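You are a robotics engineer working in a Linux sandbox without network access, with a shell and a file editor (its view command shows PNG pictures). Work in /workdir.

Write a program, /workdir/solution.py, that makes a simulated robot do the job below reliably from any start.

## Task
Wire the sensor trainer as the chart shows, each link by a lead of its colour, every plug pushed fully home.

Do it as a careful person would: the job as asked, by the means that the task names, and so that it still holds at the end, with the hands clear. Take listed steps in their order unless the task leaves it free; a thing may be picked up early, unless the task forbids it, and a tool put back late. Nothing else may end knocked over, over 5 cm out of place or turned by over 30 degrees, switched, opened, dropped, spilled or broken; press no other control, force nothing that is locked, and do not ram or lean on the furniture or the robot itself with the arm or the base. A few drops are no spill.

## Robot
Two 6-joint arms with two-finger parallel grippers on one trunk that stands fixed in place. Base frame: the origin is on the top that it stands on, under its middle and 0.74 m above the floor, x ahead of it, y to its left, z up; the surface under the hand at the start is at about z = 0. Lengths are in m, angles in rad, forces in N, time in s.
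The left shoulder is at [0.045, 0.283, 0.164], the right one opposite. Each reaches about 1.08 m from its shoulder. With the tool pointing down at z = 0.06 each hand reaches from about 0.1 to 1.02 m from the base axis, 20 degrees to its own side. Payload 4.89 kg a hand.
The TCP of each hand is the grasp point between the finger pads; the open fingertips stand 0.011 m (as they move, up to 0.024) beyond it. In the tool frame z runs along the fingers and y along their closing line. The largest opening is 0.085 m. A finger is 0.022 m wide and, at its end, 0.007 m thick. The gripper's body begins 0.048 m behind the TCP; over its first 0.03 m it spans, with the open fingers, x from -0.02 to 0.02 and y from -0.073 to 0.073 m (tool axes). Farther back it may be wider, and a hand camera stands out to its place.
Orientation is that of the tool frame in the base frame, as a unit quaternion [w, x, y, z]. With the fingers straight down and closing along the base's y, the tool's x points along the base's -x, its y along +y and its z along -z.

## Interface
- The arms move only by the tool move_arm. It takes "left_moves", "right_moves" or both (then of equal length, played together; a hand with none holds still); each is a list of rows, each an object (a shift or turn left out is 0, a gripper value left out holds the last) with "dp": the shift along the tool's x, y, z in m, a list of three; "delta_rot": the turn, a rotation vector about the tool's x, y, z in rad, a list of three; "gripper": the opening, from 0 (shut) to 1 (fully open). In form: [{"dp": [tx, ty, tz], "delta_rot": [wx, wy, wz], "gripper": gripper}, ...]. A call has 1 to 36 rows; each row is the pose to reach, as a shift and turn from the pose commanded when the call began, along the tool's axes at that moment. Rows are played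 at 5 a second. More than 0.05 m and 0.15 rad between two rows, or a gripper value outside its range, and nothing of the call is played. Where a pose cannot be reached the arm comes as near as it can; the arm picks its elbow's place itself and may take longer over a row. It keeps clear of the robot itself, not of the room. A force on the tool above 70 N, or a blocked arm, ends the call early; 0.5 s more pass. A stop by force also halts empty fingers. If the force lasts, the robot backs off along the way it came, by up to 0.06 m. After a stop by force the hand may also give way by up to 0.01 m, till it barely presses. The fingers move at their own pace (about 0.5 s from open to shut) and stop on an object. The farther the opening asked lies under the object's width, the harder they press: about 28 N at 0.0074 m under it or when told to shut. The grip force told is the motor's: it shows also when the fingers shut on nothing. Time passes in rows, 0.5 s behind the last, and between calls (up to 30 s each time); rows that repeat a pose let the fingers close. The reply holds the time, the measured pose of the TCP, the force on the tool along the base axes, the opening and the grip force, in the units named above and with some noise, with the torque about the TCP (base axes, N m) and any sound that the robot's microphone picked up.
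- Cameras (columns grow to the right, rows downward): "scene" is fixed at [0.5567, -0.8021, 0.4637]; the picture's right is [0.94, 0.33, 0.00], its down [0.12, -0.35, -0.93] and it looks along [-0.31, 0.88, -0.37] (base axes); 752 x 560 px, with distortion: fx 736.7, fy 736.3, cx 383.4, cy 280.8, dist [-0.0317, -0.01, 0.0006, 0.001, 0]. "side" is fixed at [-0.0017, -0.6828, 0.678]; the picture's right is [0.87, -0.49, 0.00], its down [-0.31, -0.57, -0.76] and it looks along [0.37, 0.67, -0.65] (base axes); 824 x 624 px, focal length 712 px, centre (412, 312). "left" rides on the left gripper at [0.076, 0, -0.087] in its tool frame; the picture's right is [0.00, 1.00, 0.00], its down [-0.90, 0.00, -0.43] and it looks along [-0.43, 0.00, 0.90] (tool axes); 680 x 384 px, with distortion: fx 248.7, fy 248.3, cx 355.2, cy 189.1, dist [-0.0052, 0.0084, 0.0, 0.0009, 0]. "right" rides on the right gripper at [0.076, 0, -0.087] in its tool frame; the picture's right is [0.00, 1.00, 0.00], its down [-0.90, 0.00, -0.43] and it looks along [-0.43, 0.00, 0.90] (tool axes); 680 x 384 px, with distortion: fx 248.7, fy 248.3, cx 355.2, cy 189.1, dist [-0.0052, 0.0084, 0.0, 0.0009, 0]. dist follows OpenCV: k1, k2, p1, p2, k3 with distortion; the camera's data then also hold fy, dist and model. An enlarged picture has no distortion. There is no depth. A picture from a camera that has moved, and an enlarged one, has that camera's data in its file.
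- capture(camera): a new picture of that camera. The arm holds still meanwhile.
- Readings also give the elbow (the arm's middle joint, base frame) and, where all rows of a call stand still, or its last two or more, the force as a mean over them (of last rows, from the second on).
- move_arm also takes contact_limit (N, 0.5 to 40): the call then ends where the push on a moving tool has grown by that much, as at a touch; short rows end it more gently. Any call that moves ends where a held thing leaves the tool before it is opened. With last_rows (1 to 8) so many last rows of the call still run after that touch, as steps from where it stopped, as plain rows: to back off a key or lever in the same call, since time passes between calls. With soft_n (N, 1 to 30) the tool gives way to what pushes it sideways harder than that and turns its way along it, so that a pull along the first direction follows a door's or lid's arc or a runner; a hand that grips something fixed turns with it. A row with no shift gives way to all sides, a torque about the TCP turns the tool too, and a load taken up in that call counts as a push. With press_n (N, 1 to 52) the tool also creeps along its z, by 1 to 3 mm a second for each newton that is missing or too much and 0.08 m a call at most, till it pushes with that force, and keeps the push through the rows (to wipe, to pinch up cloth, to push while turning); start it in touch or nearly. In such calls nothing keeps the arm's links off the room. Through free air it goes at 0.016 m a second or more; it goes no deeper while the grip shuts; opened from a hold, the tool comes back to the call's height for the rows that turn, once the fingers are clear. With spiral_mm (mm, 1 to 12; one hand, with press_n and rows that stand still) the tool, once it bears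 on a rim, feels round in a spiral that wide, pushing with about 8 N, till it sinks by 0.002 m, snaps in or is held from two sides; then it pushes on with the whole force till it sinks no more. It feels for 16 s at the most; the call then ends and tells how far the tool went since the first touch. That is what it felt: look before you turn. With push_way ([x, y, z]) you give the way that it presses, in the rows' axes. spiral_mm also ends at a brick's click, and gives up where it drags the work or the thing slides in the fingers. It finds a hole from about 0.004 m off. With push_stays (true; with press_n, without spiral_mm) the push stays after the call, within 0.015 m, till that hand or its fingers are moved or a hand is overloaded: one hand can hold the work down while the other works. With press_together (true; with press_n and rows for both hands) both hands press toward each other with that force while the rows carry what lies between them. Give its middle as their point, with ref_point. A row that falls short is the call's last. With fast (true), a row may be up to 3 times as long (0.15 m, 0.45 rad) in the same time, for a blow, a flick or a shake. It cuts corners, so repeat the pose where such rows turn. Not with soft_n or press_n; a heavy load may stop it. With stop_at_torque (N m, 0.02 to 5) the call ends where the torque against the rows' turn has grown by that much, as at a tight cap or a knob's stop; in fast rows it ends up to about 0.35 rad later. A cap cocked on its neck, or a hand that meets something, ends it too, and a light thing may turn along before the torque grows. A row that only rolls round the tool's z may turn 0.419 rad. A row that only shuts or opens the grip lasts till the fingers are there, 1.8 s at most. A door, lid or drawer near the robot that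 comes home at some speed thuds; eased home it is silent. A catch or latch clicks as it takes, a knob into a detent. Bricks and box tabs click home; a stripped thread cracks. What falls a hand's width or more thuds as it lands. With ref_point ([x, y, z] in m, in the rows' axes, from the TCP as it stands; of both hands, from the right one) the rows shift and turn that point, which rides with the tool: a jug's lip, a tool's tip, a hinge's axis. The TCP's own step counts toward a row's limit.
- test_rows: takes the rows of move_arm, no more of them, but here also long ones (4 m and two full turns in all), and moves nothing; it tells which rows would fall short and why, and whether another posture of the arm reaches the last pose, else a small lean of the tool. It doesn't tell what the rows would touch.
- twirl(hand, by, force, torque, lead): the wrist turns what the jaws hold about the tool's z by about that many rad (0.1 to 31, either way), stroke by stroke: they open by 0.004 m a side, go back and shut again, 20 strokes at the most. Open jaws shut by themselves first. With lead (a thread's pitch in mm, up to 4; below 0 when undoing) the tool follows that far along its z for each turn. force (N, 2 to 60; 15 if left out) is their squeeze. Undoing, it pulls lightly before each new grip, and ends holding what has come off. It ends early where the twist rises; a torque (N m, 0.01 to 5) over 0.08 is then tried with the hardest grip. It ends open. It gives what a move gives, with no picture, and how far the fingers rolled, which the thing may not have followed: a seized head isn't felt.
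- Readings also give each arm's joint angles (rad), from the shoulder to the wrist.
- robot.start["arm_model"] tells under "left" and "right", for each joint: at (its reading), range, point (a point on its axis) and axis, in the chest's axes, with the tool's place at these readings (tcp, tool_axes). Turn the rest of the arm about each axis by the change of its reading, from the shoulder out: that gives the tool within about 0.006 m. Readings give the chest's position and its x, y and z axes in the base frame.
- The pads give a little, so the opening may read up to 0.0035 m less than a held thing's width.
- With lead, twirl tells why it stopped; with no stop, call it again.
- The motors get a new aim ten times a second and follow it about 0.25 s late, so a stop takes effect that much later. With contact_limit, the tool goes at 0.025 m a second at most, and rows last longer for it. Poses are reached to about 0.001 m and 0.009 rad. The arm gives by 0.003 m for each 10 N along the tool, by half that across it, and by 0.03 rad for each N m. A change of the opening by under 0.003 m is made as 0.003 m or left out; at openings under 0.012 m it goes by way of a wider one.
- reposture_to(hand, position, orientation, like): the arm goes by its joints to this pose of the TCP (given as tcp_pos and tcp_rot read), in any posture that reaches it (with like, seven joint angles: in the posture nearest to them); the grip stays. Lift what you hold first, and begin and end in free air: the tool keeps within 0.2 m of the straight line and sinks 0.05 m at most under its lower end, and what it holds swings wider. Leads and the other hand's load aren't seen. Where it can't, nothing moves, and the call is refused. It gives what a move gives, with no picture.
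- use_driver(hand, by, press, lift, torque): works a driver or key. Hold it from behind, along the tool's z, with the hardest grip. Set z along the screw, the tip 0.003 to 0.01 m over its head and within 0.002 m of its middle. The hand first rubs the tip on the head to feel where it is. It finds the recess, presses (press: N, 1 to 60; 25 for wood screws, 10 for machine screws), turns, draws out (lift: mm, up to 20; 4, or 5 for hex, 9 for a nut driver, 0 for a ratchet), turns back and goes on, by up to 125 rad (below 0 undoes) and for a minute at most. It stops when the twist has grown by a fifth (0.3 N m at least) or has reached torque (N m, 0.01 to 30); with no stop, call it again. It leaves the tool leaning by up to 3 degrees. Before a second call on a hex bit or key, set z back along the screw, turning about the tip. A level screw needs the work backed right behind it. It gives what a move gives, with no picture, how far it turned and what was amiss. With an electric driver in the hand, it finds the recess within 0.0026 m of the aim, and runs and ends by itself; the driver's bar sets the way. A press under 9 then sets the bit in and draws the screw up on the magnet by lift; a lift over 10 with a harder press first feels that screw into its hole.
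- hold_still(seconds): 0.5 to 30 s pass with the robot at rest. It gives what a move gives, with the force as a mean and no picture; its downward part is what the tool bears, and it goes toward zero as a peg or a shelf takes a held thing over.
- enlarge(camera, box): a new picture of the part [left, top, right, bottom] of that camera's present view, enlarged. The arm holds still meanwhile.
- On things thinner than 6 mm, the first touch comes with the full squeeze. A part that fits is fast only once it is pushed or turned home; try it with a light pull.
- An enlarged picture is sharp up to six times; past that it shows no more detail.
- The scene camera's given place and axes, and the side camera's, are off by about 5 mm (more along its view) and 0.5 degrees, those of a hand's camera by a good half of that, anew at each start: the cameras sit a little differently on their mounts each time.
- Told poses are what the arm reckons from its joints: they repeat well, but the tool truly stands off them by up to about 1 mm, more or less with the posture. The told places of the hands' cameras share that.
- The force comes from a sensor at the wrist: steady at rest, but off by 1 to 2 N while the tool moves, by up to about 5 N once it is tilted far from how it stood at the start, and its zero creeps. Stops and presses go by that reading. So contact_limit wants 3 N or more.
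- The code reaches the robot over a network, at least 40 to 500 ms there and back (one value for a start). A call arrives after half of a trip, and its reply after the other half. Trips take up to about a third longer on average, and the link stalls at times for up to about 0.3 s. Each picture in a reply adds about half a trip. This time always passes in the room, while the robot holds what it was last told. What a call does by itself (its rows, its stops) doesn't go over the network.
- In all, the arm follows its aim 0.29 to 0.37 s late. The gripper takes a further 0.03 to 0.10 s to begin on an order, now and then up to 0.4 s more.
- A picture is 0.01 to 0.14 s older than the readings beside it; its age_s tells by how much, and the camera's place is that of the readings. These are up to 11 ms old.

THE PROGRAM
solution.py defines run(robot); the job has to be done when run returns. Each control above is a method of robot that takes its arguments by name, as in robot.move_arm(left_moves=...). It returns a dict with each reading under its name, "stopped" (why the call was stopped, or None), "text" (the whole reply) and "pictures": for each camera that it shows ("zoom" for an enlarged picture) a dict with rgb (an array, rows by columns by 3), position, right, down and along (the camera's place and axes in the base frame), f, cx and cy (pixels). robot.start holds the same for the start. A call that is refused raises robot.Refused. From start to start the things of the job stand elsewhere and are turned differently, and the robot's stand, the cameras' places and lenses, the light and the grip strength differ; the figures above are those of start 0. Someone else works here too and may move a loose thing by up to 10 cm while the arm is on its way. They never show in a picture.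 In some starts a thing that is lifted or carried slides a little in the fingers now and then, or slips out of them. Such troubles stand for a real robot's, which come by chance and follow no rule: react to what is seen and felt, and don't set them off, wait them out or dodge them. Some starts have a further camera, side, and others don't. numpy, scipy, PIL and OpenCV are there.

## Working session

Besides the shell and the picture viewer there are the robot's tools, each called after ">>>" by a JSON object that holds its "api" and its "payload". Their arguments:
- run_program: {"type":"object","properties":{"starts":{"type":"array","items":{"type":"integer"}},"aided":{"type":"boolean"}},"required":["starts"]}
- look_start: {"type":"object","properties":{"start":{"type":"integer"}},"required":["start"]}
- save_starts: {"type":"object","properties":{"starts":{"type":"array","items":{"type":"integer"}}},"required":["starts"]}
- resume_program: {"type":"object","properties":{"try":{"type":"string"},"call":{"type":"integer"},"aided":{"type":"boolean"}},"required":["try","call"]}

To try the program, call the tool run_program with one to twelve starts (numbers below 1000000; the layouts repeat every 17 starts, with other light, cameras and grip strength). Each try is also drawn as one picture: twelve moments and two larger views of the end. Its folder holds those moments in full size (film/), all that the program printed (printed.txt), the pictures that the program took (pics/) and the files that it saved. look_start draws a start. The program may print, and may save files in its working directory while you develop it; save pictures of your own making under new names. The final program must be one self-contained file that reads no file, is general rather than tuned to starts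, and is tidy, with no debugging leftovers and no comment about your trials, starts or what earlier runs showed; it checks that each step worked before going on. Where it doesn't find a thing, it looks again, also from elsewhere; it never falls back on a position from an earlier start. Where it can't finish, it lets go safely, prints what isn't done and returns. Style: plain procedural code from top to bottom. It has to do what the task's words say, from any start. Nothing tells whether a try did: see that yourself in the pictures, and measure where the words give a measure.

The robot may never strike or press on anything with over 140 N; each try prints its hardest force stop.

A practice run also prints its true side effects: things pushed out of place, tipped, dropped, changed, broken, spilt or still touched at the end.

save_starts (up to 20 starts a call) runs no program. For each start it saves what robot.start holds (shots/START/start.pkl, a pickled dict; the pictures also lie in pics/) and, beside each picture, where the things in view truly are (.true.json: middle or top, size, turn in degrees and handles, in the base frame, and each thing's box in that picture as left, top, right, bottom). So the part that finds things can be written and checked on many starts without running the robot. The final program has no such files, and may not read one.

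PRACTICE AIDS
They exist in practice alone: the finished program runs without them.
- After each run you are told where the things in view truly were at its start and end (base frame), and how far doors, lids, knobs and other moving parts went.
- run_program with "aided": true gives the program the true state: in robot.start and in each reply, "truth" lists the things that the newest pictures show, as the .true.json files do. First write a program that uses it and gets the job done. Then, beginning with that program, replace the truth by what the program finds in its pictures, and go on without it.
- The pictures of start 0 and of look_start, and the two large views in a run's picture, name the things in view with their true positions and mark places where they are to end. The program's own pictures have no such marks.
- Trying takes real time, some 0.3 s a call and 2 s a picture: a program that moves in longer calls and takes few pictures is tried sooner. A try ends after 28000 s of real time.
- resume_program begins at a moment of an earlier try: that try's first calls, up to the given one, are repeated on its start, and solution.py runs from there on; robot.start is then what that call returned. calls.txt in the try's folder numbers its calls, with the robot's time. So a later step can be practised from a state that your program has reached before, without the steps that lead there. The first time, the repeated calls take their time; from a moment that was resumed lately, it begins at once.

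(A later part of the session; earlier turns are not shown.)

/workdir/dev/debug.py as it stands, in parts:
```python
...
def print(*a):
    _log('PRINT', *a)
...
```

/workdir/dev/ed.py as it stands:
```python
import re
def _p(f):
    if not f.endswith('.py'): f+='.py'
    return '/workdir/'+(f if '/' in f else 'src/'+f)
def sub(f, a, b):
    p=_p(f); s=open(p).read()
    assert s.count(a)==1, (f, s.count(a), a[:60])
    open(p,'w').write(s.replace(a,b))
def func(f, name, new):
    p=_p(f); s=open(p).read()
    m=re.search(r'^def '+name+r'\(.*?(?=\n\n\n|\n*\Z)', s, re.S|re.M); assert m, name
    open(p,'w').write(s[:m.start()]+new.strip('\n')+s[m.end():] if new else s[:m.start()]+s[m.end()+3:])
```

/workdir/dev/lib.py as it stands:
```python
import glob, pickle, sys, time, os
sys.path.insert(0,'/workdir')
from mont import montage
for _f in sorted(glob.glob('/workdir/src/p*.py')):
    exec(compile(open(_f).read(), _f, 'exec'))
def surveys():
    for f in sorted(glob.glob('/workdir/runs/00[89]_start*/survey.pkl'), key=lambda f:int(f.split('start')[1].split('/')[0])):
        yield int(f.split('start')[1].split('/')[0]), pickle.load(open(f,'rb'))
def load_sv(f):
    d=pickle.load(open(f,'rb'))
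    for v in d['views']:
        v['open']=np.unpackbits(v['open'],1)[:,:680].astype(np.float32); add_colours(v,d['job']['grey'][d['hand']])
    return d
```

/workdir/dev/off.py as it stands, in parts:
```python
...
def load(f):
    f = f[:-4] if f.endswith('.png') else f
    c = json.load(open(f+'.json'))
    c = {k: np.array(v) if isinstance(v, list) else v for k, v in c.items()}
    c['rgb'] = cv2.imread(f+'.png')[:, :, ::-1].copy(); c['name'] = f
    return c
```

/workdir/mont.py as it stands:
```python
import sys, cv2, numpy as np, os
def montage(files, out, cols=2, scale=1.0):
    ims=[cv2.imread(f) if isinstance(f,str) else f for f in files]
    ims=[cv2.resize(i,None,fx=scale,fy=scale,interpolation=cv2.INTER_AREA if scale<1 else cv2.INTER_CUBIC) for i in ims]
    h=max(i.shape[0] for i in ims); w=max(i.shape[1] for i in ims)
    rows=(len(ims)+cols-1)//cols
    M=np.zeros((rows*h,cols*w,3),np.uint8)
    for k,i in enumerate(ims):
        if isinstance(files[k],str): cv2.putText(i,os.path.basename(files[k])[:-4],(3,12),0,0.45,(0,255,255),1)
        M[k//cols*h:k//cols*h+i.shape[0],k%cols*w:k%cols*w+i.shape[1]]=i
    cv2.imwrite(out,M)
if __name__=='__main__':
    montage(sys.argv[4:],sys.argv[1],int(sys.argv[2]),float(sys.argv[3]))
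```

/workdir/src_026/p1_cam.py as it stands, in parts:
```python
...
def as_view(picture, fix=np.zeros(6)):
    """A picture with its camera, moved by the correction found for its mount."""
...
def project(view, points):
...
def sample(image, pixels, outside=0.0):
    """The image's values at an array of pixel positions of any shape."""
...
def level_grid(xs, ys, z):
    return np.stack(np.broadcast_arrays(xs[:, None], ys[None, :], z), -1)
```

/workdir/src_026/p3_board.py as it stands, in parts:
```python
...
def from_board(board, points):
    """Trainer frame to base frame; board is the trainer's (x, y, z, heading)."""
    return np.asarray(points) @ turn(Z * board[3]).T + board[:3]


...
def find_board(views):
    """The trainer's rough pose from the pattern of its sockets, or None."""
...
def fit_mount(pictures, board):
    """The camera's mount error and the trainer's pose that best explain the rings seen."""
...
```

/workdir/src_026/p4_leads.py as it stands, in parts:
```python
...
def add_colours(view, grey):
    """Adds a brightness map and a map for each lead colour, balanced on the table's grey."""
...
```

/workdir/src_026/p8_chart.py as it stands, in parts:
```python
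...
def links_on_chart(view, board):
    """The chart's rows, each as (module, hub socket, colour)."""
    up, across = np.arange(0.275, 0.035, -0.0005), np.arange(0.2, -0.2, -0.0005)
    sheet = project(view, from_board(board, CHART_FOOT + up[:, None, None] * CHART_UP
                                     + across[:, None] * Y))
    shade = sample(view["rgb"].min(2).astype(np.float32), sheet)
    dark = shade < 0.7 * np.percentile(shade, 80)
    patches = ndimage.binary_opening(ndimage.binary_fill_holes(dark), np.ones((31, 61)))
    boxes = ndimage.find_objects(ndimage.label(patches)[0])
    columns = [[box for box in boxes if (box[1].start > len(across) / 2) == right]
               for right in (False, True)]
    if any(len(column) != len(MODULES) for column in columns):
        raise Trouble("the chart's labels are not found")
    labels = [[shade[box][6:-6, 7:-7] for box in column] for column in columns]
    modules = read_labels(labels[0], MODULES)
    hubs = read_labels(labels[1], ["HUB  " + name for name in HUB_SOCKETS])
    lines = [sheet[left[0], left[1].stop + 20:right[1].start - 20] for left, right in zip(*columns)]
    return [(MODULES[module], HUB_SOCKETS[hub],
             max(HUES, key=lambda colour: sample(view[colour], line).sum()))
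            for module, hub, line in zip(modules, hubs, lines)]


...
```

View /tmp/a.png

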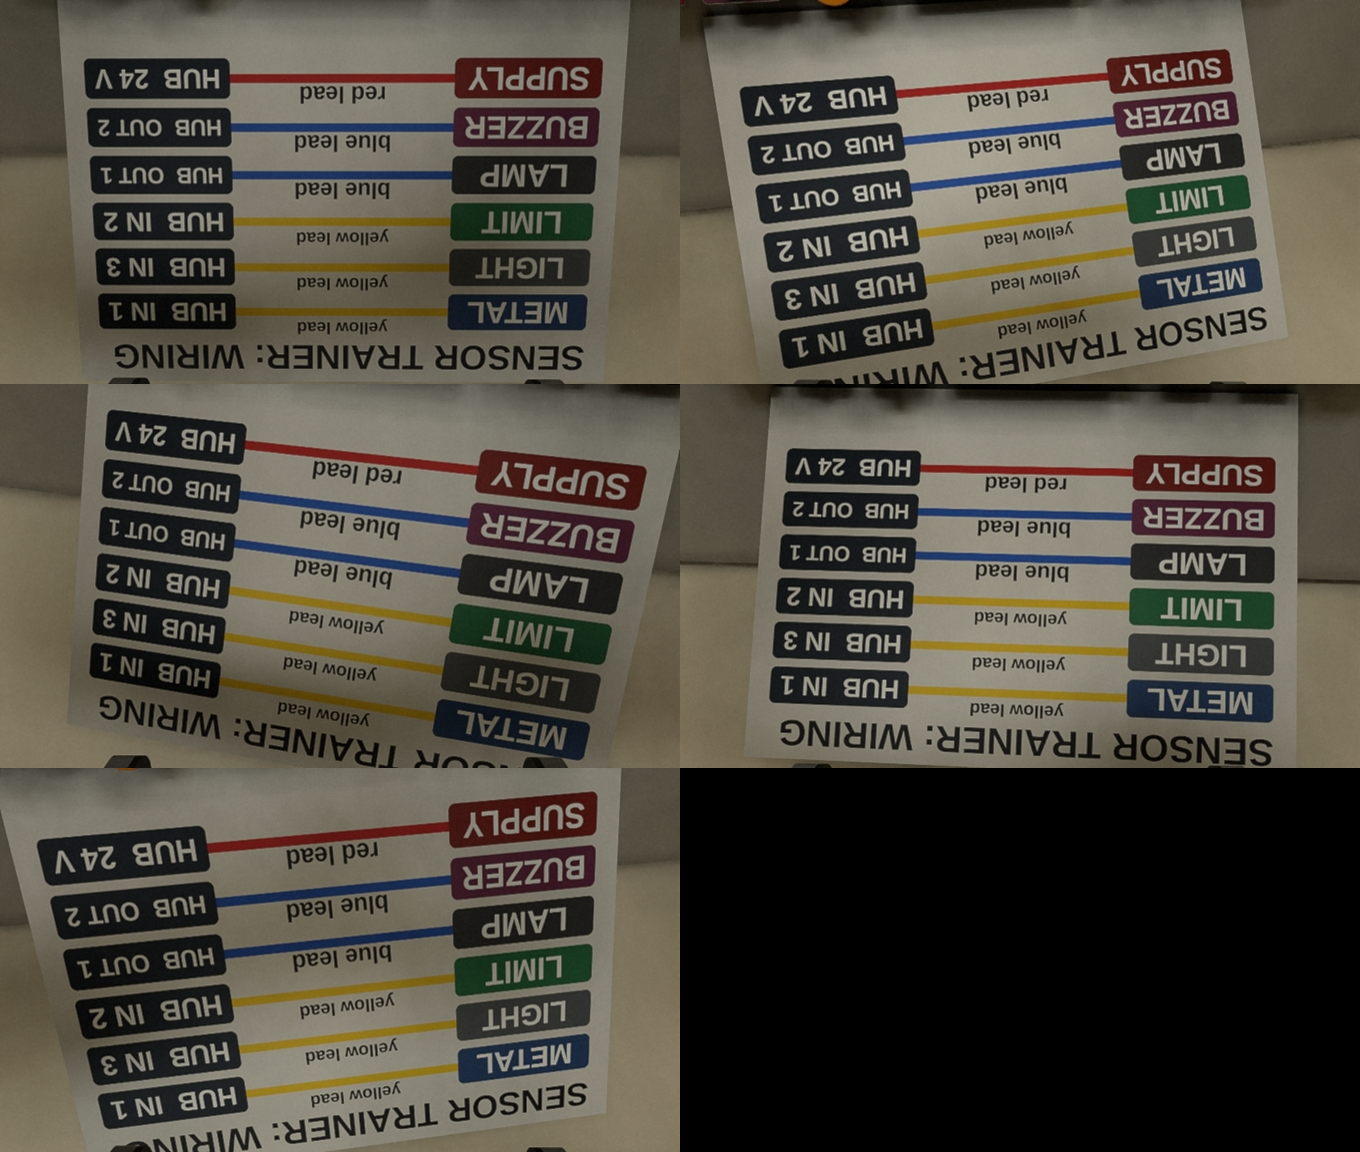

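```bash
cd /workdir && cat dev/t8.py | head -30; cat dev/t9.py | head -30; cat > dev/tc.py <<'E'
import json,sys
exec(open('/workdir/dev/lib.py').read())
from PIL import Image
def pic(f):
    d=json.load(open(f)); d['rgb']=np.array(Image.open(f[:-4]+'png').convert('RGB')); return d
out=[]
for r in sorted(glob.glob('/workdir/runs/0[12][0-9]_start*')):
    fs=sorted(glob.glob(r+'/pics/*.json'),key=lambda f:int(os.path.basename(f).split('_')[0]))
    fs=[f for f in fs if 2<int(os.path.basename(f).split('_')[0])<60]
    rs=[f for f in fs if f.endswith('right.json')][:6]
    zs=[f for f in fs if f.endswith('zoom.json')]
    zs=[f for f in zs if json.load(open(f))['along'][0]>0.7]
    if len(rs)<6 or not zs: continue
    try:
        ps=[pic(f) for f in rs]
        b=find_board([as_view(ps[0])]); fix,board=fit_mount(ps,b)
    except Exception as e: print(r,e); continue
    table = level_grid(np.arange(-0.16, -0.06, 0.005), np.arange(-0.25, 0.25, 0.005), 0.0)
    grey=np.median(sample(ps[0]["rgb"], project(as_view(ps[0]), from_board(board, table))),(0,1))
    for f in zs: out.append((f[14:],as_view(pic(f),fix),board,grey))
print(len(out)); pickle.dump(out,open('/tmp/charts.pkl','wb'))
E
python3 dev/tc.py
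```

```text
import sys,pickle,glob; sys.path.insert(0,'dev')
from lib import *
d=pickle.load(open('runs/023_start35/home.pkl','rb'))
col={s:l[2] for l in d['links'] for s in l[:2]}
def prof(view, place, colour):
    facing = np.arctan2(*(view["eye"] - place)[1::-1]) + np.linspace(-0.9, 0.9, 25)
    rim = place + BODY_RADIUS * np.column_stack([np.cos(facing), np.sin(facing), 0 * facing])
    heights = np.arange(0.004, 0.02, 0.0001)
    tint = sample(view[colour], project(view, rim + heights[:, None, None] * Z))
    rise = ndimage.gaussian_filter1d(tint, 4, axis=0, order=1).mean(1)*10
    return heights[rise.argmax()], rise.max(), rim
ims=[];out=[]
for s,p,v in d['views']:
    add_colours(v,d['grey']); h,r,rim=prof(v,p,col[s]); out.append(f"{h*1000:.1f}/{r:.2f}")
    im=v['rgb'].copy()
    for q in project(v,rim+h*Z)[::4].round().astype(int): cv2.circle(im,tuple(q.tolist()),1,(0,255,0),-1)
    c=project(v,p+0.012*Z); ims.append(cv2.getRectSubPix(im,(130,200),tuple(c))[::-1,::-1])
for k in range(3): print(' '.join(out[12*k:12*k+12]))
cv2.imwrite('tmp/d.png',np.vstack([np.hstack(ims[12*k:12*k+12]) for k in range(3)])[...,::-1])
import sys; sys.path.insert(0,'dev')
from lib import *
ims=[]
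for r in sys.argv[1:]:
    d=pickle.load(open(f'runs/{r}/sv01.pkl','rb')); v=d['views'][1]
    g=level_grid(np.arange(0.46,0.08,-0.001),np.arange(0.1,-0.35,-0.001),0.003)
    im=sample(v['rgb'][...,::-1].copy(),project(v,g)); im=(255*(im/255.)**0.7).astype(np.uint8); cv2.putText(im,r,(5,15),0,.5,(0,255,0)); ims.append(im)
    L=d['leads']; out=[]
    for a,b in itertools.combinations(L,2):
        D=length(a['cable'][:,None,:2]-b['cable'][:,:2]); lab,n=ndimage.label(D<0.005,np.ones((3,3)))
        for k in range(1,n+1):
            i,j=np.nonzero(lab==k)
            if 'yellow' not in (a['colour'],) : out.append(f"{a['colour'][0]}-{b['colour'][0]} {np.round(a['cable'][i,:2].mean(0)*1000).astype(int)} {1000*(a['cable'][i,2]-b['cable'][j,2]).mean():.1f}")
    print(r,out)
montage(ims,'tmp/d.png',3,1)
123
```

```bash
cd /workdir && cat > dev/tc2.py <<'E'
exec(open('/workdir/dev/lib.py').read())
import collections
C=pickle.load(open('/tmp/charts.pkl','rb'))
T=[('METAL','IN 1','yellow'),('LIGHT','IN 3','yellow'),('LIMIT','IN 2','yellow'),('LAMP','OUT 1','blue'),('BUZZER','OUT 2','blue'),('SUPPLY','24 V','red')]
n=collections.Counter(); mins=[];marg=[]
_l=linear_sum_assignment
def linear_sum_assignment(c):
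    r,o=_l(c); mins.append(-c[r,o].max()); b=c[r,o].sum(); m=[]
    for i in range(6):
        d=c.copy(); d[i,o[i]]=9; rr,oo=_l(d); m.append(d[rr,oo].sum()-b)
    marg.append(min(m)); return r,o
for f,v,b,g in C:
    add_colours(v,g)
    try: r='ok' if links_on_chart(v,b)==T else 'WRONG'
    except Trouble as e: r=str(e)
    n[r]+=1
    if r!='ok': print(f,r)
print(n, np.round(np.sort(mins)[:6],2), np.round(np.sort(marg)[:8],2))
E
python3 dev/tc2.py
python3 - <<'E'
import sys; sys.path.insert(0,'/workdir/dev')
from ed import *
sub('src/p8_chart.py','''    dark = shade < 0.7 * np.percentile(shade, 80)
    patches = ndimage.binary_opening(ndimage.binary_fill_holes(dark), np.ones((31, 61)))
''','''    shade /= cv2.GaussianBlur(ndimage.grey_closing(shade, (75, 9)), (0, 0), 5) + 1
    patches = ndimage.binary_opening(ndimage.binary_fill_holes(shade < 0.7), np.ones((31, 61)))
''')
E
python3 dev/tc2.py
```

```text
021_start49/pics/041_zoom.json the chart's labels are not found
021_start49/pics/046_zoom.json the chart's labels are not found
026_start52/pics/041_zoom.json the chart's labels are not found
026_start52/pics/043_zoom.json the chart's labels are not found
026_start52/pics/045_zoom.json the chart's labels are not found
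026_start52/pics/050_zoom.json the chart's labels are not found
Counter({'ok': 117, "the chart's labels are not found": 6}) [0.6  0.65 0.68 0.74 0.74 0.74] [0.3  0.3  0.31 0.31 0.32 0.32 0.32 0.32]
Counter({'ok': 123}) [0.58 0.62 0.66 0.71 0.74 0.74] [0.31 0.31 0.32 0.32 0.32 0.32 0.32 0.32]
```

```bash
cd /workdir && cat src/p6_grip.py src/p7_insert.py
```

```text
# ---------------------------------------------------------------- choosing a grip

def obstacles(plugs, leads, spared):
    """The plugs but the spared one, and the cables, as rows of (x, y, z, radius, weight)."""
    rows = [np.zeros((0, 5))]
    for plug in plugs:
        if plug is not spared:
            centres = along_plug(plug, np.array([0.004, 0.015, 0.025, 0.034, 0.043]))
            radii = [NOSE_RADIUS, BODY_RADIUS, BODY_RADIUS, BODY_RADIUS, BOOT_RADIUS]
            rows.append(np.c_[centres, radii, np.full(5, 20.0 if plug["socket"] else 5.0)])
    for lead in leads:
        if lead["cost"] < LONE_END_COST:
            cable = lead["cable"]
            if any(end is spared for end in lead["ends"]):
                cable = cable[5:] if lead["ends"][0] is spared else cable[:-5]
            rows.append(np.c_[cable, np.tile([CABLE_RADIUS, 0.5], (len(cable), 1))])
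    return np.concatenate(rows)


def part_gaps(parts, points):
    """How far points in the tool frame are from the nearest of the hand's parts."""
    x, y, z = (points[..., None, k] for k in range(3))
    front, rear = parts[:, 0].T, parts[:, 1].T
    share = np.clip((z - front[0]) / (rear[0] - front[0]), 0, 1)
    x0, x1, y0, y1 = (front[k] + share * (rear[k] - front[k]) for k in range(1, 5))
    gaps = np.maximum([x0 - x, y0 - y, z - front[0]], [x - x1, y - y1, rear[0] - z])
    return np.sqrt((np.maximum(gaps, 0) ** 2).sum(0).min(-1))


def hand_model(opening):
    """The space between the hand's pads and its parts, and points on its surface."""
    parts = hand_parts(opening)
    corners = part_corners(parts)
    rims = np.concatenate([corners, (corners + np.roll(corners, 1, 2)) / 2], 2)
    skin = np.linspace(rims[:, 0], rims[:, 1], 5, axis=1)
    jaws = parts[:1].copy()
    jaws[..., 3:] = -opening / 2, opening / 2
    return np.concatenate([jaws, parts]), skin.reshape(len(parts), -1, 3)


def crowding(board, things, model, position, axes, shifts):
    """A cost for all that the hand comes near at this pose and at shifts of it.

    Cables give way, so they count in full only at the fingertips.
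    """
    parts, skin = model
    things = things[length(things[:, :3] - position + 0.07 * axes[:, 2]) < 0.17]
    local = (things[:, :3] - position - shifts[:, None]) @ axes
    gaps = np.array([part_gaps(parts, local).min(0), part_gaps(parts[:5], local[:2]).min(0)])
    anywhere, at_tips = things[:, 4] * np.clip((0.003 + things[:, 3] - gaps) / 0.005, 0, None) ** 2
    cable = things[:, 3] == CABLE_RADIUS
    cost = anywhere[~cable].sum() + at_tips[cable].sum() + 3 * np.tanh(anywhere[cable].sum() / 10)
    skin = skin @ axes.T + position
    gaps = trainer_gap(board, skin).min(1)
    cost += (max(0.002 - gaps[:2].min(), 0.005 - gaps[2:].min(), 0) / 0.0008) ** 2
    cost += (max(0.004 + board[2] - skin[2:, :, 2].min(), 0) / 0.001) ** 2
    return cost + (max(axes[2, 2] + 0.53, 0) / 0.03) ** 2


def grip_at(board, plug, slant, roll, opening, aside):
    """The tool's pose for a grip, or None; slant is its angle to the plug's cable end."""
    axis = plug["axis"]
    outward = Z - 0.3 * abs(axis[2]) ** 4 * X
    outward = turn(axis * roll) @ unit(outward - (outward @ axis) * axis)
    along = np.cos(slant) * axis - np.sin(slant) * outward
    camera_side = np.sin(slant) * axis + np.cos(slant) * outward
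    axes = np.column_stack([camera_side, np.cross(along, camera_side), along])
    corner = along_plug(plug, min(NOSE_END + PAD_CLEARANCE + PAD_WIDTH * np.sin(slant), BODY_END))
    corner -= (GRIP_DEPTH + PAD_WIDTH * min(np.cos(slant), 0)) * outward
    position = corner - axes @ PAD_CORNER + aside * axes[:, 1]
    lowest = (part_corners(hand_parts(opening)[:2]) @ axes[2]).min() + position[2]
    shallower = max(floor_under(board, plug["middle"]) + 5e-4 - lowest, 0) / max(outward[2], 0.05)
    if shallower > 0.0035:
        return None
    return {"position": position + shallower * outward, "axes": axes,
            "outward": unit(outward + max(0.6 - outward[2], 0) * Z),
            "choice": (slant, roll, opening, aside),
            "cost": (8.0 if slant > MAX_SLANT else ((slant - 0.8) / 0.3) ** 2) + 0.6 * abs(roll)
            + (shallower / 0.0025) ** 2 + abs(aside) / 0.004 + abs(opening - 0.027) / 0.008}


def plan_grips(board, scene, plug, tried):
    """The grips on a plug, the best first; those like the ones tried in vain come late."""
    things = obstacles(scene["plugs"], scene["leads"], plug)
    rolls = [0.0, 0.17, -0.17, 0.35, -0.35, 0.6, -0.6, 1.0, -1.0, 1.5, -1.5]
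    grips = []
    for opening, aside in ((0.027, 0.0), (0.021, 0.0), (0.023, 0.002), (0.023, -0.002)):
        model = hand_model(opening)
        for slant, roll in itertools.product((0.6, 0.8, 0.9, 1.0, 1.3, 1.57, 1.9), rolls):
            grip = grip_at(board, plug, slant, roll, opening, aside)
            if grip is not None:
                shifts = np.outer([0.0, 0.008, 0.02, 0.04, 0.07], grip["outward"])
                grip["cost"] += crowding(board, things, model, grip["position"], grip["axes"],
                                         shifts)
                for old in tried:
                    if length(old["position"] - grip["position"]) < 0.015:
                        grip["cost"] += 6 * np.exp(-8 * ((old["axes"] - grip["axes"]) ** 2).sum())
                grips.append(grip)
    return sorted(grips, key=lambda grip: grip["cost"])


def approach(grip, distance):
    return grip["position"] + distance * grip["outward"], grip["axes"]


def way_down(grip):
    """The poses that lead from high above to just before a grip."""
    near, axes = approach(grip, 0.07)
    return [(off_shoulder(near, 0.27), axes), (off_shoulder(near), axes), (near, axes),
            approach(grip, 0.028)]


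def sight_plug(job, hand, plug):
    """The plug's pose as it shows just before the fingers."""
    view = look_at(job, hand, plug["middle"], 2.5)
    evidence = [plug_evidence(view, plug["colour"], along_plug(plug, PLUG_END / 2), 0.0007)]
    pose = climb(evidence, plug["middle"], plug["axis"], 0.0012, 0.002,
                 unit(plug["middle"] - view["eye"]))
    found = make_plug(evidence, plug["colour"], *pose, 0.0007)
    if (not is_plug(found) or length(found["middle"] - plug["middle"]) > 0.012
            or found["axis"] @ plug["axis"] < 0.95):
        raise Trouble(f"the {plug['colour']} plug has moved")
    return settle(job["board"][hand], found)


def pick(job, hand, scene, plug, max_cost):
    """Grips the plug; gives its pose in the tool frame."""
    board = job["board"][hand]
    if not plug["socket"]:
        plug.update(inspect(job, hand, plug))
    grips = plan_grips(board, scene, plug, job["tried"])
    grips = [grip for grip in grips if grip["cost"] < max_cost]
    if not grips:
        raise Trouble(f"there is no room for the fingers at the {plug['colour']} plug")
    grip = next((grip for grip in grips[:20] + grips[20::4]
                 if reachable(job, hand, way_down(grip) + [approach(grip, 0.0)])), None)
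    if grip is None:
        raise OutOfReach(f"the {hand} hand cannot get at the {plug['colour']} plug")
    job["tried"].append(grip)
    opening, aside = grip["choice"][2:]
    if not move(job, hand, way_down(grip), opening, 0.03, rest=2):
        raise Trouble("the way to the plug is blocked")
    found = plug if plug["socket"] else sight_plug(job, hand, plug)
    grip = grip_at(board, found, *grip["choice"]) or grip
    if not move(job, hand, [approach(grip, 0.02), approach(grip, 0.0)], step=0.003,
                contact_limit=12):
        if length(tool_pose(job, hand)[0] - grip["position"]) > 0.006:
            raise Trouble("the fingers do not get down beside the plug")
        move(job, hand, [approach(grip, 0.001)], step=0.002)
    position, axes = tool_pose(job, hand)
    move(job, hand, [(position - aside * axes[:, 1], axes)], 0.0, rest=4)
    check_hold(job, hand)
    position, axes = tool_pose(job, hand)
    return dict(found, middle=(found["middle"] - position) @ axes * [1, 0, 1],
                axis=unit(found["axis"] @ axes * [1, 0, 1]))


def lift(job, hand, plug):
    """Lifts the gripped plug off the table or out of its socket."""
    position, axes = tool_pose(job, hand)
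    lifted = position + 0.06 * Z
    job["not_home"].add(plug["socket"])
    carry(job, hand, [(lifted, axes), (off_shoulder(lifted), axes)], 0.015)
    job["seated"].pop(plug["socket"], None)
    job["tried"].pop()


def holds(job, hand):
    return (abs(job["reading"][hand + "_gripper_width"] - 2 * BODY_RADIUS) < 0.0025
            and job["reading"][hand + "_gripper_force"] > 5)


def check_hold(job, hand):
    if not holds(job, hand):
        raise Trouble("the plug is not between the fingers")


def carry(job, hand, poses, step, rest=0):
    arrived = move(job, hand, poses, step=step, rest=rest)
    check_hold(job, hand)
    if not arrived:
        raise Trouble("the way is blocked")


# ---------------------------------------------------------------- the plug in the hand

def in_base(held, position, axes):
    return dict(held, middle=position + axes @ held["middle"], axis=axes @ held["axis"])


def slant_of(held):
    return np.arctan2(held["axis"][0], held["axis"][2])


def upright(held, tip, heading, tilt=0.0):
    """The tool's pose that stands the held plug upright or tilted, with its tip at that place."""
    axes = turn(Z * heading) @ turn(Y * (tilt - slant_of(held))) @ DOWN
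    return tip - axes @ along_plug(held, 0.0), axes


def slid(held, slips):
    """The held plug after each slip, a row of (aside, toward the tip, toward the camera, tilt)."""
    slant = slant_of(held) + slips[..., 3:]
    ways = np.array([Y, held["axis"], np.cross(Y, held["axis"])])
    return dict(held, middle=held["middle"] + slips[..., :3] @ ways,
                axis=np.sin(slant) * X + np.cos(slant) * Z)


def held_outline(plugs, eye):
    """Points on the edges of a stack of held plugs, grouped as the maps of edge_maps are."""
    outward = np.cross(Y, plugs["axis"])[:, None]

    def points(from_tip, aside, out):
        from_tip, aside, out = (v.reshape(-1, 1) for v in np.broadcast_arrays(from_tip, aside, out))
        return (plugs["middle"][:, None] + (BODY_MIDDLE - from_tip) * plugs["axis"][:, None]
                + aside * Y + out * outward)

    angles = np.linspace(-1.25, 1.25, 21)
    arc = BODY_RADIUS * np.sin(angles), BODY_RADIUS * np.cos(angles)
    flank = np.linspace(0.003, NOSE_END - 0.002, 10)
    end = points(0.0, np.linspace(-0.0018, 0.0018, 10), 0.0)
    end += 0.003 * np.sign(((end - eye) * plugs["axis"][:, None]).sum(2, keepdims=True)) * outward
    return [points(flank, -NOSE_RADIUS, 0.0), points(flank, NOSE_RADIUS, 0.0), end,
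            points(NOSE_END + np.linspace(0.0005, 0.0035, 5), [[-BODY_RADIUS], [BODY_RADIUS]], 0.0),
            points([[NOSE_END], [BODY_END]], *arc), points(COLLAR_END, *arc)]


def edge_maps(rgb):
    """Edges like the nose's two flanks and end, the collar's flanks, rims and a colour's border."""
    image = rgb.astype(np.float32)
    level = cv2.GaussianBlur(image.mean(2), (0, 0), 4)[..., None] + 10
    across, down = (ndimage.gaussian_filter(image, (1.2, 1.2, 0), order) / level
                    for order in ((0, 1, 0), (1, 0, 0)))
    edges = np.maximum([-across.mean(2), across.mean(2), -down.mean(2), np.abs(across).mean(2),
                        np.abs(down).mean(2), np.ptp(down, axis=2)], 0)
    return [edge / (cv2.dilate(edge, np.ones((7, 7))) + 0.05) for edge in edges]


def fit_held(view, held):
    """The held plug's pose that best fits the edges of a view given in the tool frame."""
    edges, dice = edge_maps(view["rgb"]), np.random.default_rng(0)
    slips = dice.normal(size=(20000, 4)) * (0.001, 0.004, 0.002, 0.3)
    slips *= dice.uniform(0.3, 1.3, (20000, 1))
    for blur in (4.0, 3.0, 2.5, 2.0, 1.5, 1.2, 1.0):
        score = sum(sample(cv2.GaussianBlur(edge, (0, 0), blur), project(view, part)).sum(1)
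                    for edge, part in zip(edges, held_outline(slid(held, slips), view["eye"])))
        best = slips[np.argsort(np.abs(slips[:, 2]) * DEPTH_PRIOR / blur - score)[:60]]
        slips = np.repeat(best, 50, 0)
        slips += dice.normal(size=slips.shape) * blur * (5e-5, 1e-4, 3e-4, 0.012)
    return slid(held, best[0])


def measure_held(job, hand, held):
    position, axes = tool_pose(job, hand)
    view = look_closely(job, hand, position + axes @ along_plug(held, BODY_END / 2), 3.8)
    view.update(eye=(view["eye"] - position) @ axes, axes=axes.T @ view["axes"])
    return fit_held(view, held)


def check_seat(held):
    """Makes sure that the plug sits in the fingers so that it can go all the way home."""
    spare = (along_plug(held, NOSE_END) - PAD_CORNER - PAD_WIDTH * X) @ held["axis"]
    if spare < 0.001 or not MIN_SLANT < slant_of(held) < MAX_SLANT:
        raise Trouble("the plug has to be gripped anew")


# ---------------------------------------------------------------- plugging in

def near_socket(held, place, heading, *spots):
    """Upright poses with the tip at each spot: so far beyond the socket, and so far above it."""
    ahead = turn(Z * heading) @ X
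    return [upright(held, place + beyond * ahead + above * Z, heading) for beyond, above in spots]


def choose_heading(job, hand, things, held, place):
    """The side from which the hand comes to a socket."""
    board, model = job["board"][hand], hand_model(RELEASE_OPENING)
    costs = {}
    for heading in board[3] + np.arange(-0.9, 0.91, 0.15):
        poses = near_socket(held, place, heading, (0.0, -NOSE_END), (0.0, 0.01), *SWEEPS[0])
        shifts = np.array([position for position, _ in poses]) - poses[0][0]
        costs[heading] = (crowding(board, things, model, *poses[0], shifts)
                          + 4 * (heading - board[3]) ** 2)
    for heading in sorted(costs, key=costs.get):
        poses = near_socket(held, place, heading, *WAY_IN, *SWEEPS[0], (0.0, -2 * NOSE_END))
        if reachable(job, hand, poses):
            return heading
    raise OutOfReach(f"the {hand} hand cannot reach the socket")


def nudge(job, hand, shift, step=0.002, rest=2):
    """Shifts the hand's aim, whatever it is pressing on."""
    position, axes = tool_pose(job, hand)
    return move(job, hand, [(position + shift, axes)], step=step, rest=rest)


def tip_depth(job, hand, held, place):
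    return place[2] - along_plug(in_base(held, *tool_pose(job, hand)), 0.0)[2]


def upward_force(job, hand):
    return job["reading"][hand + "_wrist_force"][2]


def enter_socket(job, hand, held, place, heading, free_force):
    """Feels for the socket's mouth; tells whether the nose went in."""
    for beyond in (0.0, 0.002, -0.002, 0.004, -0.004):
        arrived = move(job, hand, near_socket(held, place, heading, (beyond, SKIM)), step=0.005,
                       rest=2, contact_limit=10)
        check_hold(job, hand)
        if not arrived or upward_force(job, hand) - free_force > 6:
            return False
        nudge(job, hand, -0.007 * Z)
        if upward_force(job, hand) - free_force < 7.5 and tip_depth(job, hand, held, place) > 0.002:
            return True
        nudge(job, hand, 0.007 * Z, 0.004, 0)
    return False


def push_home(job, hand, held, place):
    """Pushes the entered plug down firmly, eases off, and tells whether it snapped home."""
    aim = tool_pose(job, hand)[0]
    for stroke in (NOSE_END + 0.007 - tip_depth(job, hand, held, place), 0.004):
        aim -= stroke * Z
        arrived = nudge(job, hand, -stroke * Z)
        home = ("snap" in job["reading"]["text"]
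                and tip_depth(job, hand, held, place) > NOSE_END - 0.0025)
        if home or not arrived:
            break
    if arrived:
        nudge(job, hand, tool_pose(job, hand)[0] - aim - 0.001 * Z, 0.004, 1)
    return home


def plug_in(job, hand, things, held, socket):
    """Brushes cables off the socket with the plug's nose, then pushes the plug home."""
    place = socket_place(job["board"][hand], socket)
    heading = choose_heading(job, hand, things, held, place)
    carry(job, hand, near_socket(held, place, heading, *WAY_IN), 0.02, 2)
    for sweep in SWEEPS:
        held.update(measure_held(job, hand, held))
        check_seat(held)
        free_force = upward_force(job, hand)
        move(job, hand, near_socket(held, place, heading, *sweep), step=0.005, contact_limit=8)
        job["seated"][socket] = held["colour"]
        job["not_home"].add(socket)
        if (enter_socket(job, hand, held, place, heading, free_force)
                and push_home(job, hand, held, place)):
            job["not_home"].remove(socket)
            return
        position, axes = tool_pose(job, hand)
        rise = HOVER + tip_depth(job, hand, held, place)
        carry(job, hand, [(position + rise * Z, axes)], 0.008, 2)
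        del job["seated"][socket]
    raise Trouble(f"the plug does not go home in {socket}")


def clear_spots(board, things, anchor):
    """Places and headings for a plug that lies with its cable toward the anchor, the best first."""
    choices = []
    for distance, heading in itertools.product((0.16, 0.185, 0.21), np.arange(-1.0, 1.01, 0.1)):
        ahead = turn(Z * heading) @ X
        tip = np.r_[anchor[:2], board[2]] - distance * ahead
        x, y, _ = to_board(board, tip)
        nearness = length(tip + 0.03 * ahead - things[:, :3]) / (0.02 + 2.7 * things[:, 3])
        outside = np.maximum([x + 0.17, off_shoulder(tip)[0] - tip[0] - 0.02, abs(tip[1]) - 0.3], 0)
        cost = things[:, 4] @ np.exp(-nearness ** 2) + ((outside / 0.02) ** 2).sum()
        cost += 5 * abs(y) + 2 * (heading - board[3]) ** 2 - 10 * distance
        choices.append((cost, tip, heading))
    return [choice[1:] for choice in sorted(choices, key=lambda choice: choice[0])]


def lay_out(job, hand, things, place, variant):
    """Lifts a lead till it hangs free of the others, and lays its lower plug on a clear spot.

    It hangs on the hub's side of the hand, so that it ends up without a twist.
    """
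    board = job["board"][hand]
    swing = -1.4 * np.sign(to_board(board, place)[1])
    axes = attitude(0.0, 0.0, swing)
    tip, heading = clear_spots(board, things, place)[2 * variant % 13]
    ahead = turn(Z * heading) @ X
    foot = tip - HANG_ASIDE * turn(Z * swing) @ X
    position = tool_pose(job, hand)[0]
    carry(job, hand, [(off_shoulder(position, HANG_BELOW + LAYING[0][1]), DOWN)], 0.015)
    carry(job, hand, [(off_shoulder(foot + along * ahead, HANG_BELOW + above), axes)
                      for along, above in LAYING], 0.01)


def lay_down(job, hand, things, held, anchor):
    """Lays the held plug flat on a clear spot before the trainer."""
    board = job["board"][hand]
    position, axes = tool_pose(job, hand)
    position[2] = max(position[2], 0.1)
    poses = [(position, axes), (np.r_[min(position[0], board[0] - 0.09), position[1:]], axes)]
    for tip, heading in clear_spots(board, things, anchor)[:24]:
        position, axes = upright(held, tip, heading, min(np.pi / 2, slant_of(held) + 0.65))
        if reachable(job, hand, poses + [(position + 0.08 * Z, axes), (position, axes)]):
            poses.append((position + 0.08 * Z, axes))
            break
    move(job, hand, poses, step=0.02)
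    position, axes = tool_pose(job, hand)
    position[2] += tip_depth(job, hand, held, board) + 0.012
    move(job, hand, [(position, axes)], step=0.005, contact_limit=6)


def withdraw(job, hand):
    """Lets go and backs away, tipping the hand so that a cable lying on it slides off."""
    position, axes = tool_pose(job, hand)
    if position[2] > 0.25 and not holds(job, hand):
        return
    move(job, hand, [(position, axes)], RELEASE_OPENING, rest=3)
    back = unit(np.cross(Z, axes[:, 1]))
    back *= np.clip(-2 * back[0], 0, 1)
    position[2] = max(position[2], 0.11)
    position += 0.025 * back
    move(job, hand, [(position, axes)], step=0.01)
    back = -length(back) * X
    places = off_shoulder(position + 0.065 * back), off_shoulder(position + 0.095 * back, 0.26)
    for heading, limit in ((0.0, 4), (0.8, 4), (-0.8, 4), (0.0, 25)):
        axes = attitude(0.0, 0.25, heading)
        move(job, hand, [(position + 0.015 * back, axes)], step=0.01, rest=1)
        if move(job, hand, [(place, axes) for place in places], step=0.01, contact_limit=limit):
            return
```

```bash
cd /workdir && grep -v "plug [0-9]* \(yellow\|blue\)" runs/026_start64/log.txt | cut -c1-170 | head -120
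```

```text
[34 58s] CHART [('METAL', 'IN 1', 'yellow'), ('LIGHT', 'IN 3', 'yellow'), ('LIMIT', 'IN 2', 'yellow'), ('LAMP', 'OUT 1', 'blue'), ('BUZZER', 'OUT 2', 'blue'), ('SUPPLY', 
[46 74s] SURVEY 1 right
[46 74s]    plug 0 red  [106, -230, 8] hd -10 tilt 90 lk [0.35, 0.16, 0.77]
[46 74s]    plug 1 red  [116, -179, 8] hd -11 tilt 90 lk [0.25, 0.16, 0.74]
[46 74s]   leads [(0, 1, 6.9, 315), (4, 5, 7.1, 315), (2, 3, 7.6, 315), (10, 11, 8.6, 320), (7, 9, 6.1, 315), (6, 8, 6.7, 315)]
[46 74s]    grips [112.5, -230.8, 7.9] [([0.8, 0.0, 0.027, 0.0], 0.2)] 0.1s
[46 74s]    grips [122.5, -180.1, 7.9] [([0.8, 0.0, 0.027, 0.0], 0.2)] 0.1s
[46 74s] CONNECT SUPPLY 
[46 74s] TARGET red  [116, -179, 8] hd -11 tilt 90 lk [0.25, 0.16, 0.74]
[50 103s]   look 2 red  [116, -179, 7] hd -11 tilt 90 lk [0.37, 0.18, 0.83]
[50 103s]   inspect red  [116, -179, 8] hd -11 tilt 90 lk [0.37, 0.18, 0.83]
[50 103s]    grips [122.0, -180.1, 8.0] [([0.8, 0.0, 0.027, 0.0], 0.2)] 0.1s
[53 108s]   look 1 red  [116, -179, 8] hd -11 tilt 90 lk [0.42, 0.17, 0.84]
[55 113s]   picked tip [17.9, 0.0, 41.2] w 0.0149 23.4
[56 115s]    >> stopped in row 6 (right hand): the held thing left the tool [143.3, -182.3, 85.5]
[56 115s] PRINT SUPPLY to 24 V: the plug is not between the fingers.
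[72 147s] SURVEY 2 right
[72 147s]    plug 0 red  [106, -230, 8] hd -10 tilt 90 lk [0.31, 0.16, 0.77]
[72 147s]    plug 1 red  [119, -185, 8] hd -7 tilt 90 lk [0.17, 0.17, 0.74]
[72 147s]   leads [(0, 1, 7.1, 315), (4, 5, 7.3, 315), (2, 3, 7.3, 315), (10, 11, 7.7, 315), (7, 8, 5.7, 315), (6, 9, 6.6, 315)]
[72 147s]    grips [112.5, -231.0, 7.9] [([0.8, 0.0, 0.027, 0.0], 0.2)] 0.1s
[72 147s]    grips [125.4, -185.3, 7.9] [([1.0, 0.0, 0.027, 0.0], 3.5)] 0.1s
[72 147s] CONNECT SUPPLY 
[72 147s] TARGET red  [106, -230, 8] hd -10 tilt 90 lk [0.31, 0.16, 0.77]
[76 175s]   look 2 red  [106, -230, 7] hd -11 tilt 89 lk [0.43, 0.18, 0.83]
[76 175s]   inspect red  [106, -230, 8] hd -11 tilt 90 lk [0.43, 0.18, 0.83]
[76 175s]    grips [112.0, -230.9, 8.0] [([0.8, 0.0, 0.027, 0.0], 0.2)] 0.1s
[77 175s]    unreachable right hand would fall short: row 11, 13, 14 (row 11: the arm would meet the robot's body; short by 0.008 m and 0.0 rad; no clear posture reaches 
[78 175s]    unreachable right hand would fall short: row 11, 12, 13, 14 (row 11: the arm would meet the robot's body; short by 0.007 m and 0.0 rad; no clear posture reac
[79 175s]    unreachable right hand would fall short: row 11, 12, 13, 14 (row 11: the arm would meet the robot's body; short by 0.009 m and 0.0 rad; no clear posture reac
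[80 175s]    unreachable right hand would fall short: row 11 (row 11: the arm would meet the robot's body; short by 0.011 m and 0.0 rad; another posture of the arm reache
[81 175s]    unreachable right hand would fall short: row 11, 13, 14 (row 11: the arm would meet the robot's body; short by 0.01 m and 0.0 rad; no clear posture reaches t
[82 175s]    unreachable right hand would fall short: row 11, 12, 13, 14 (row 11: the arm would meet the robot's body; short by 0.007 m and 0.0 rad; no clear posture reac
[83 175s]    unreachable right hand would fall short: row 11, 13, 14 (row 11: the arm would meet the robot's body; short by 0.007 m and 0.0 rad; no clear posture reaches 
[84 175s]    unreachable right hand would fall short: row 11, 13, 14 (row 11: the arm would meet the robot's body; short by 0.011 m and 0.0 rad; no clear posture reaches 
[85 175s]    unreachable right hand would fall short: row 11, 12, 13, 14 (row 11: the arm would meet the robot's body; short by 0.006 m and 0.0 rad; no clear posture reac
[86 175s]    unreachable right hand would fall short: row 11, 12, 13, 14 (row 11: the arm would meet the robot's body; short by 0.01 m and 0.0 rad; no clear posture reach
[87 175s]    unreachable right hand would fall short: row 11, 12, 13, 14 (row 11: the arm would meet the robot's body; short by 0.009 m and 0.0 rad; no clear posture reac
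[88 175s]    unreachable right hand would fall short: row 11 (row 11: the arm would meet the robot's body; short by 0.012 m and 0.0 rad; another posture of the arm reache
[89 175s]    unreachable right hand would fall short: row 11, 12, 13, 14 (row 11: the arm would meet the robot's body; short by 0.006 m and 0.0 rad; no clear posture reac
[90 175s]    unreachable right hand would fall short: row 11, 12, 13, 14 (row 11: the arm would meet the robot's body; short by 0.01 m and 0.0 rad; no clear posture reach
[91 175s]    unreachable right hand would fall short: row 11 (row 11: the arm would meet the robot's body; short by 0.01 m and 0.0 rad; another posture of the arm reaches
[92 175s]    unreachable right hand would fall short: row 11 (row 11: the arm would meet the robot's body; short by 0.013 m and 0.0 rad; another posture of the arm reache
[93 175s]    unreachable right hand would fall short: row 14, 15, 16, 17 (row 14: the arm would meet the robot's body; short by 0.023 m and 0.0 rad; another posture of th
[94 175s]    unreachable right hand would fall short: row 12, 13, 14, 15 (row 12: the arm would meet the robot's body; short by 0.027 m and 0.0 rad; no clear posture reac
[95 175s]    unreachable right hand would fall short: row 13, 14, 15, 16, 17, 18 (row 13: the arm would meet the robot's body; short by 0.029 m and 0.0 rad; another postu
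[96 175s]    unreachable right hand would fall short: row 14, 15, 16, 17 (row 14: the arm would meet the robot's body; short by 0.023 m and 0.0 rad; another posture of th
[97 175s]    unreachable right hand would fall short: row 12, 13, 14, 15 (row 12: the arm would meet the robot's body; short by 0.027 m and 0.0 rad; no clear posture reac
[98 175s]    unreachable right hand would fall short: row 12, 13, 14, 15 (row 12: the arm would meet the robot's body; short by 0.022 m and 0.0 rad; no clear posture reac
[98 175s] PRINT SUPPLY to 24 V: the right hand cannot get at the red plug.
[111 196s] SURVEY 3 left
[111 196s]    plug 0 red  [118, -186, 8] hd -6 tilt 90 lk [0.47, 0.15, 0.78]
[111 196s]   leads [(3, 4, 7.2, 315), (1, 2, 6.9, 315), (8, 9, 6.0, 315), (6, 7, 5.9, 315), (5, 10, 6.8, 315)]
[111 196s]    grips [124.7, -186.8, 7.8] [([1.0, 0.0, 0.027, 0.0], 3.3)] 0.1s
[111 196s] CONNECT SUPPLY 
[111 196s] TARGET red  [118, -186, 8] hd -6 tilt 90 lk [0.47, 0.15, 0.78]
[112 217s]    >> left hand out of reach, approached as far as the arm can: row 7 (row 7: joint 3 at its end (1 is at the shoulder); short by 0.006 m and 0.017 rad) [310.1
[115 220s]   look 2 red  [118, -184, 7] hd -8 tilt 90 lk [0.45, 0.17, 0.83]
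[115 220s]   inspect red  [118, -184, 8] hd -8 tilt 90 lk [0.45, 0.17, 0.83]
[115 220s]    grips [124.3, -184.7, 7.8] [([1.0, 0.0, 0.027, 0.0], 3.6)] 0.1s
[116 220s]    unreachable left hand would fall short: row 13, 14, 15, 16, 17 (row 13: the arm would meet the other arm; short by 0.035 m and 0.0 rad; no clear posture rea
[117 220s]    unreachable left hand would fall short: row 13, 14, 15, 16 (row 13: the arm would meet the other arm; short by 0.017 m and 0.0 rad; another posture of the a
[118 220s]    unreachable left hand would fall short: row 13, 14, 15, 16, 17 (row 13: the arm would meet the other arm; short by 0.037 m and 0.0 rad; no clear posture rea
[119 220s]    unreachable left hand would fall short: row 13, 14, 15, 16 (row 13: the arm would meet the other arm; short by 0.017 m and 0.0 rad; another posture of the a
[120 220s]    unreachable left hand would fall short: row 13, 14, 15, 16, 17 (row 13: the arm would meet the other arm; short by 0.034 m and 0.0 rad; no clear posture rea
[121 220s]    unreachable left hand would fall short: row 13, 14, 15, 16, 17 (row 13: the arm would meet the other arm; short by 0.039 m and 0.0 rad; no clear posture rea
[122 220s]    unreachable left hand would fall short: row 13, 14, 15, 16 (row 13: the arm would meet the other arm; short by 0.014 m and 0.0 rad; another posture of the a
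[123 220s]    unreachable left hand would fall short: row 13, 14, 15, 16, 17 (row 13: the arm would meet the other arm; short by 0.019 m and 0.0 rad; another posture of t
[124 220s]    unreachable left hand would fall short: row 13, 14, 15, 16, 17 (row 13: the arm would meet the other arm; short by 0.032 m and 0.0 rad; no clear posture rea
[125 220s]    unreachable left hand would fall short: row 13, 14, 15, 16, 17 (row 13: the arm would meet the other arm; short by 0.027 m and 0.0 rad; another posture of t
[126 220s]    unreachable left hand would fall short: row 13, 14, 15, 16, 17 (row 13: the arm would meet the other arm; short by 0.032 m and 0.0 rad; no clear posture rea
[127 220s]    unreachable left hand would fall short: row 13, 14, 15, 16, 17 (row 13: the arm would meet the other arm; short by 0.029 m and 0.0 rad; no clear posture rea
[128 220s]    unreachable left hand would fall short: row 13, 14, 15, 16, 17 (row 13: the arm would meet the other arm; short by 0.034 m and 0.0 rad; no clear posture rea
[129 220s]    unreachable left hand would fall short: row 13, 14, 15, 16, 17 (row 13: the arm would meet the other arm; short by 0.027 m and 0.0 rad; another posture of t
[130 220s]    unreachable left hand would fall short: row 13, 14, 15, 16, 17 (row 13: the arm would meet the other arm; short by 0.025 m and 0.0 rad; another posture of t
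[131 220s]    unreachable left hand would fall short: row 13, 14, 15, 16, 17 (row 13: the arm would meet the other arm; short by 0.029 m and 0.0 rad; another posture of t
[132 220s]    unreachable left hand would fall short: row 12, 13, 14, 15, 16, 17 (row 12: the arm would meet the other arm; short by 0.023 m and 0.0 rad; no clear posture
[133 220s]    unreachable left hand would fall short: row 6, 7, 8, 9, 10, 11, 12, 13, 14, 15, 16, 17, 18 (row 6: the arm would meet the other arm; short by 0.017 m and 0.
[134 220s]    unreachable left hand would fall short: row 12, 13, 14, 15, 16, 17 (row 12: the arm would meet the other arm; short by 0.012 m and 0.0 rad; no clear posture
[135 220s]    unreachable left hand would fall short: row 12, 13, 14, 15, 16, 17 (row 12: the arm would meet the other arm; short by 0.023 m and 0.0 rad; no clear posture
[136 220s]    unreachable left hand would fall short: row 6, 7, 8, 9, 10, 11, 12, 13, 14, 15, 16, 17, 18 (row 6: the arm would meet the other arm; short by 0.017 m and 0.
[137 220s]    unreachable left hand would fall short: row 6, 7, 8, 9, 10, 11, 12, 13, 14, 15, 16, 17, 18 (row 6: the arm would meet the other arm; short by 0.016 m and 0.
[137 220s] PRINT SUPPLY to 24 V: the left hand cannot get at the red plug.
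[150 242s] SURVEY 4 right
[150 242s]    plug 0 red  [106, -230, 8] hd -10 tilt 90 lk [0.29, 0.16, 0.74]
[150 242s]    plug 1 red  [119, -184, 8] hd -8 tilt 90 lk [0.12, 0.16, 0.7]
[150 242s]   leads [(0, 1, 7.2, 315), (4, 5, 7.1, 315), (2, 3, 7.5, 315), (9, 11, 8.9, 315), (8, 10, 6.3, 320), (6, 7, 6.8, 315)]
[150 242s]    grips [112.0, -230.9, 7.9] [([0.8, 0.0, 0.027, 0.0], 0.2)] 0.1s
[150 242s]    grips [125.1, -185.2, 7.9] [([1.0, 0.0, 0.027, 0.0], 3.6)] 0.1s
[150 242s] CONNECT SUPPLY 
[150 242s] TARGET red  [106, -230, 8] hd -10 tilt 90 lk [0.29, 0.16, 0.74]
[154 271s]   look 2 red  [106, -229, 7] hd -11 tilt 89 lk [0.45, 0.17, 0.83]
[154 271s]   inspect red  [106, -229, 8] hd -11 tilt 90 lk [0.45, 0.17, 0.83]
[154 271s]    grips [112.2, -230.7, 8.0] [([0.8, 0.0, 0.027, 0.0], 0.2)] 0.1s
[155 271s]    unreachable right hand would fall short: row 11, 13, 14 (row 11: the arm would meet the robot's body; short by 0.01 m and 0.0 rad; no clear posture reaches 
[156 271s]    unreachable right hand would fall short: row 11, 12, 13, 14 (row 11: the arm would meet the robot's body; short by 0.009 m and 0.0 rad; no clear posture rea
[157 271s]    unreachable right hand would fall short: row 11, 12, 13, 14 (row 11: the arm would meet the robot's body; short by 0.009 m and 0.0 rad; no clear posture rea
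[158 271s]    unreachable right hand would fall short: row 11 (row 11: the arm would meet the robot's body; short by 0.012 m and 0.0 rad; another posture of the arm reach
[159 271s]    unreachable right hand would fall short: row 11, 13, 14 (row 11: the arm would meet the robot's body; short by 0.01 m and 0.0 rad; no clear posture reaches 
[160 271s]    unreachable right hand would fall short: row 11, 12, 13, 14 (row 11: the arm would meet the robot's body; short by 0.009 m and 0.0 rad; no clear posture rea
[161 271s]    unreachable right hand would fall short: row 11, 13, 14 (row 11: the arm would meet the robot's body; short by 0.007 m and 0.0 rad; no clear posture reaches
[162 271s]    unreachable right hand would fall short: row 11, 13, 14 (row 11: the arm would meet the robot's body; short by 0.011 m and 0.0 rad; no clear posture reaches
[163 271s]    unreachable right hand would fall short: row 11, 12, 13, 14 (row 11: the arm would meet the robot's body; short by 0.006 m and 0.0 rad; no clear posture rea
[164 271s]    unreachable right hand would fall short: row 11, 12, 13, 14 (row 11: the arm would meet the robot's body; short by 0.01 m and 0.0 rad; no clear posture reac
[165 271s]    unreachable right hand would fall short: row 11, 12, 13, 14 (row 11: the arm would meet the robot's body; short by 0.009 m and 0.0 rad; no clear posture rea
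[166 271s]    unreachable right hand would fall short: row 11 (row 11: the arm would meet the robot's body; short by 0.012 m and 0.0 rad; another posture of the arm reach
[167 271s]    unreachable right hand would fall short: row 11, 12, 13, 14 (row 11: the arm would meet the robot's body; short by 0.007 m and 0.0 rad; no clear posture rea
[168 271s]    unreachable right hand would fall short: row 11, 12, 13, 14 (row 11: the arm would meet the robot's body; short by 0.01 m and 0.0 rad; no clear posture reac
[169 271s]    unreachable right hand would fall short: row 11 (row 11: the arm would meet the robot's body; short by 0.011 m and 0.0 rad; another posture of the arm reach
[170 271s]    unreachable right hand would fall short: row 11 (row 11: the arm would meet the robot's body; short by 0.013 m and 0.0 rad; another posture of the arm reach
[171 271s]    unreachable right hand would fall short: row 14, 15, 16, 17 (row 14: the arm would meet the robot's body; short by 0.005 m and 0.0 rad; another posture of t
[172 271s]    unreachable right hand would fall short: row 12, 13, 14, 15 (row 12: the arm would meet the robot's body; short by 0.026 m and 0.0 rad; no clear posture rea
[173 271s]    unreachable right hand would fall short: row 13, 14, 15, 16, 17, 18 (row 13: the arm would meet the robot's body; short by 0.02 m and 0.0 rad; another postu
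[174 271s]    unreachable right hand would fall short: row 14, 15, 16, 17 (row 14: the arm would meet the robot's body; short by 0.004 m and 0.0 rad; another posture of t
[175 271s]    unreachable right hand would fall short: row 12, 13, 14, 15 (row 12: the arm would meet the robot's body; short by 0.026 m and 0.0 rad; no clear posture rea
[176 271s]    unreachable right hand would fall short: row 12, 13, 14, 15 (row 12: the arm would meet the robot's body; short by 0.019 m and 0.0 rad; no clear posture rea
[176 271s] PRINT SUPPLY to 24 V: the right hand cannot get at the red plug.
[189 292s] SURVEY 5 left
[189 292s]    plug 0 red  [119, -184, 8] hd -6 tilt 90 lk [0.5, 0.17, 0.78]
[189 292s]   leads [(3, 4, 6.4, 315), (1, 2, 7.2, 315), (9, 10, 6.4, 315), (6, 7, 6.1, 315), (5, 8, 6.5, 315)]
```

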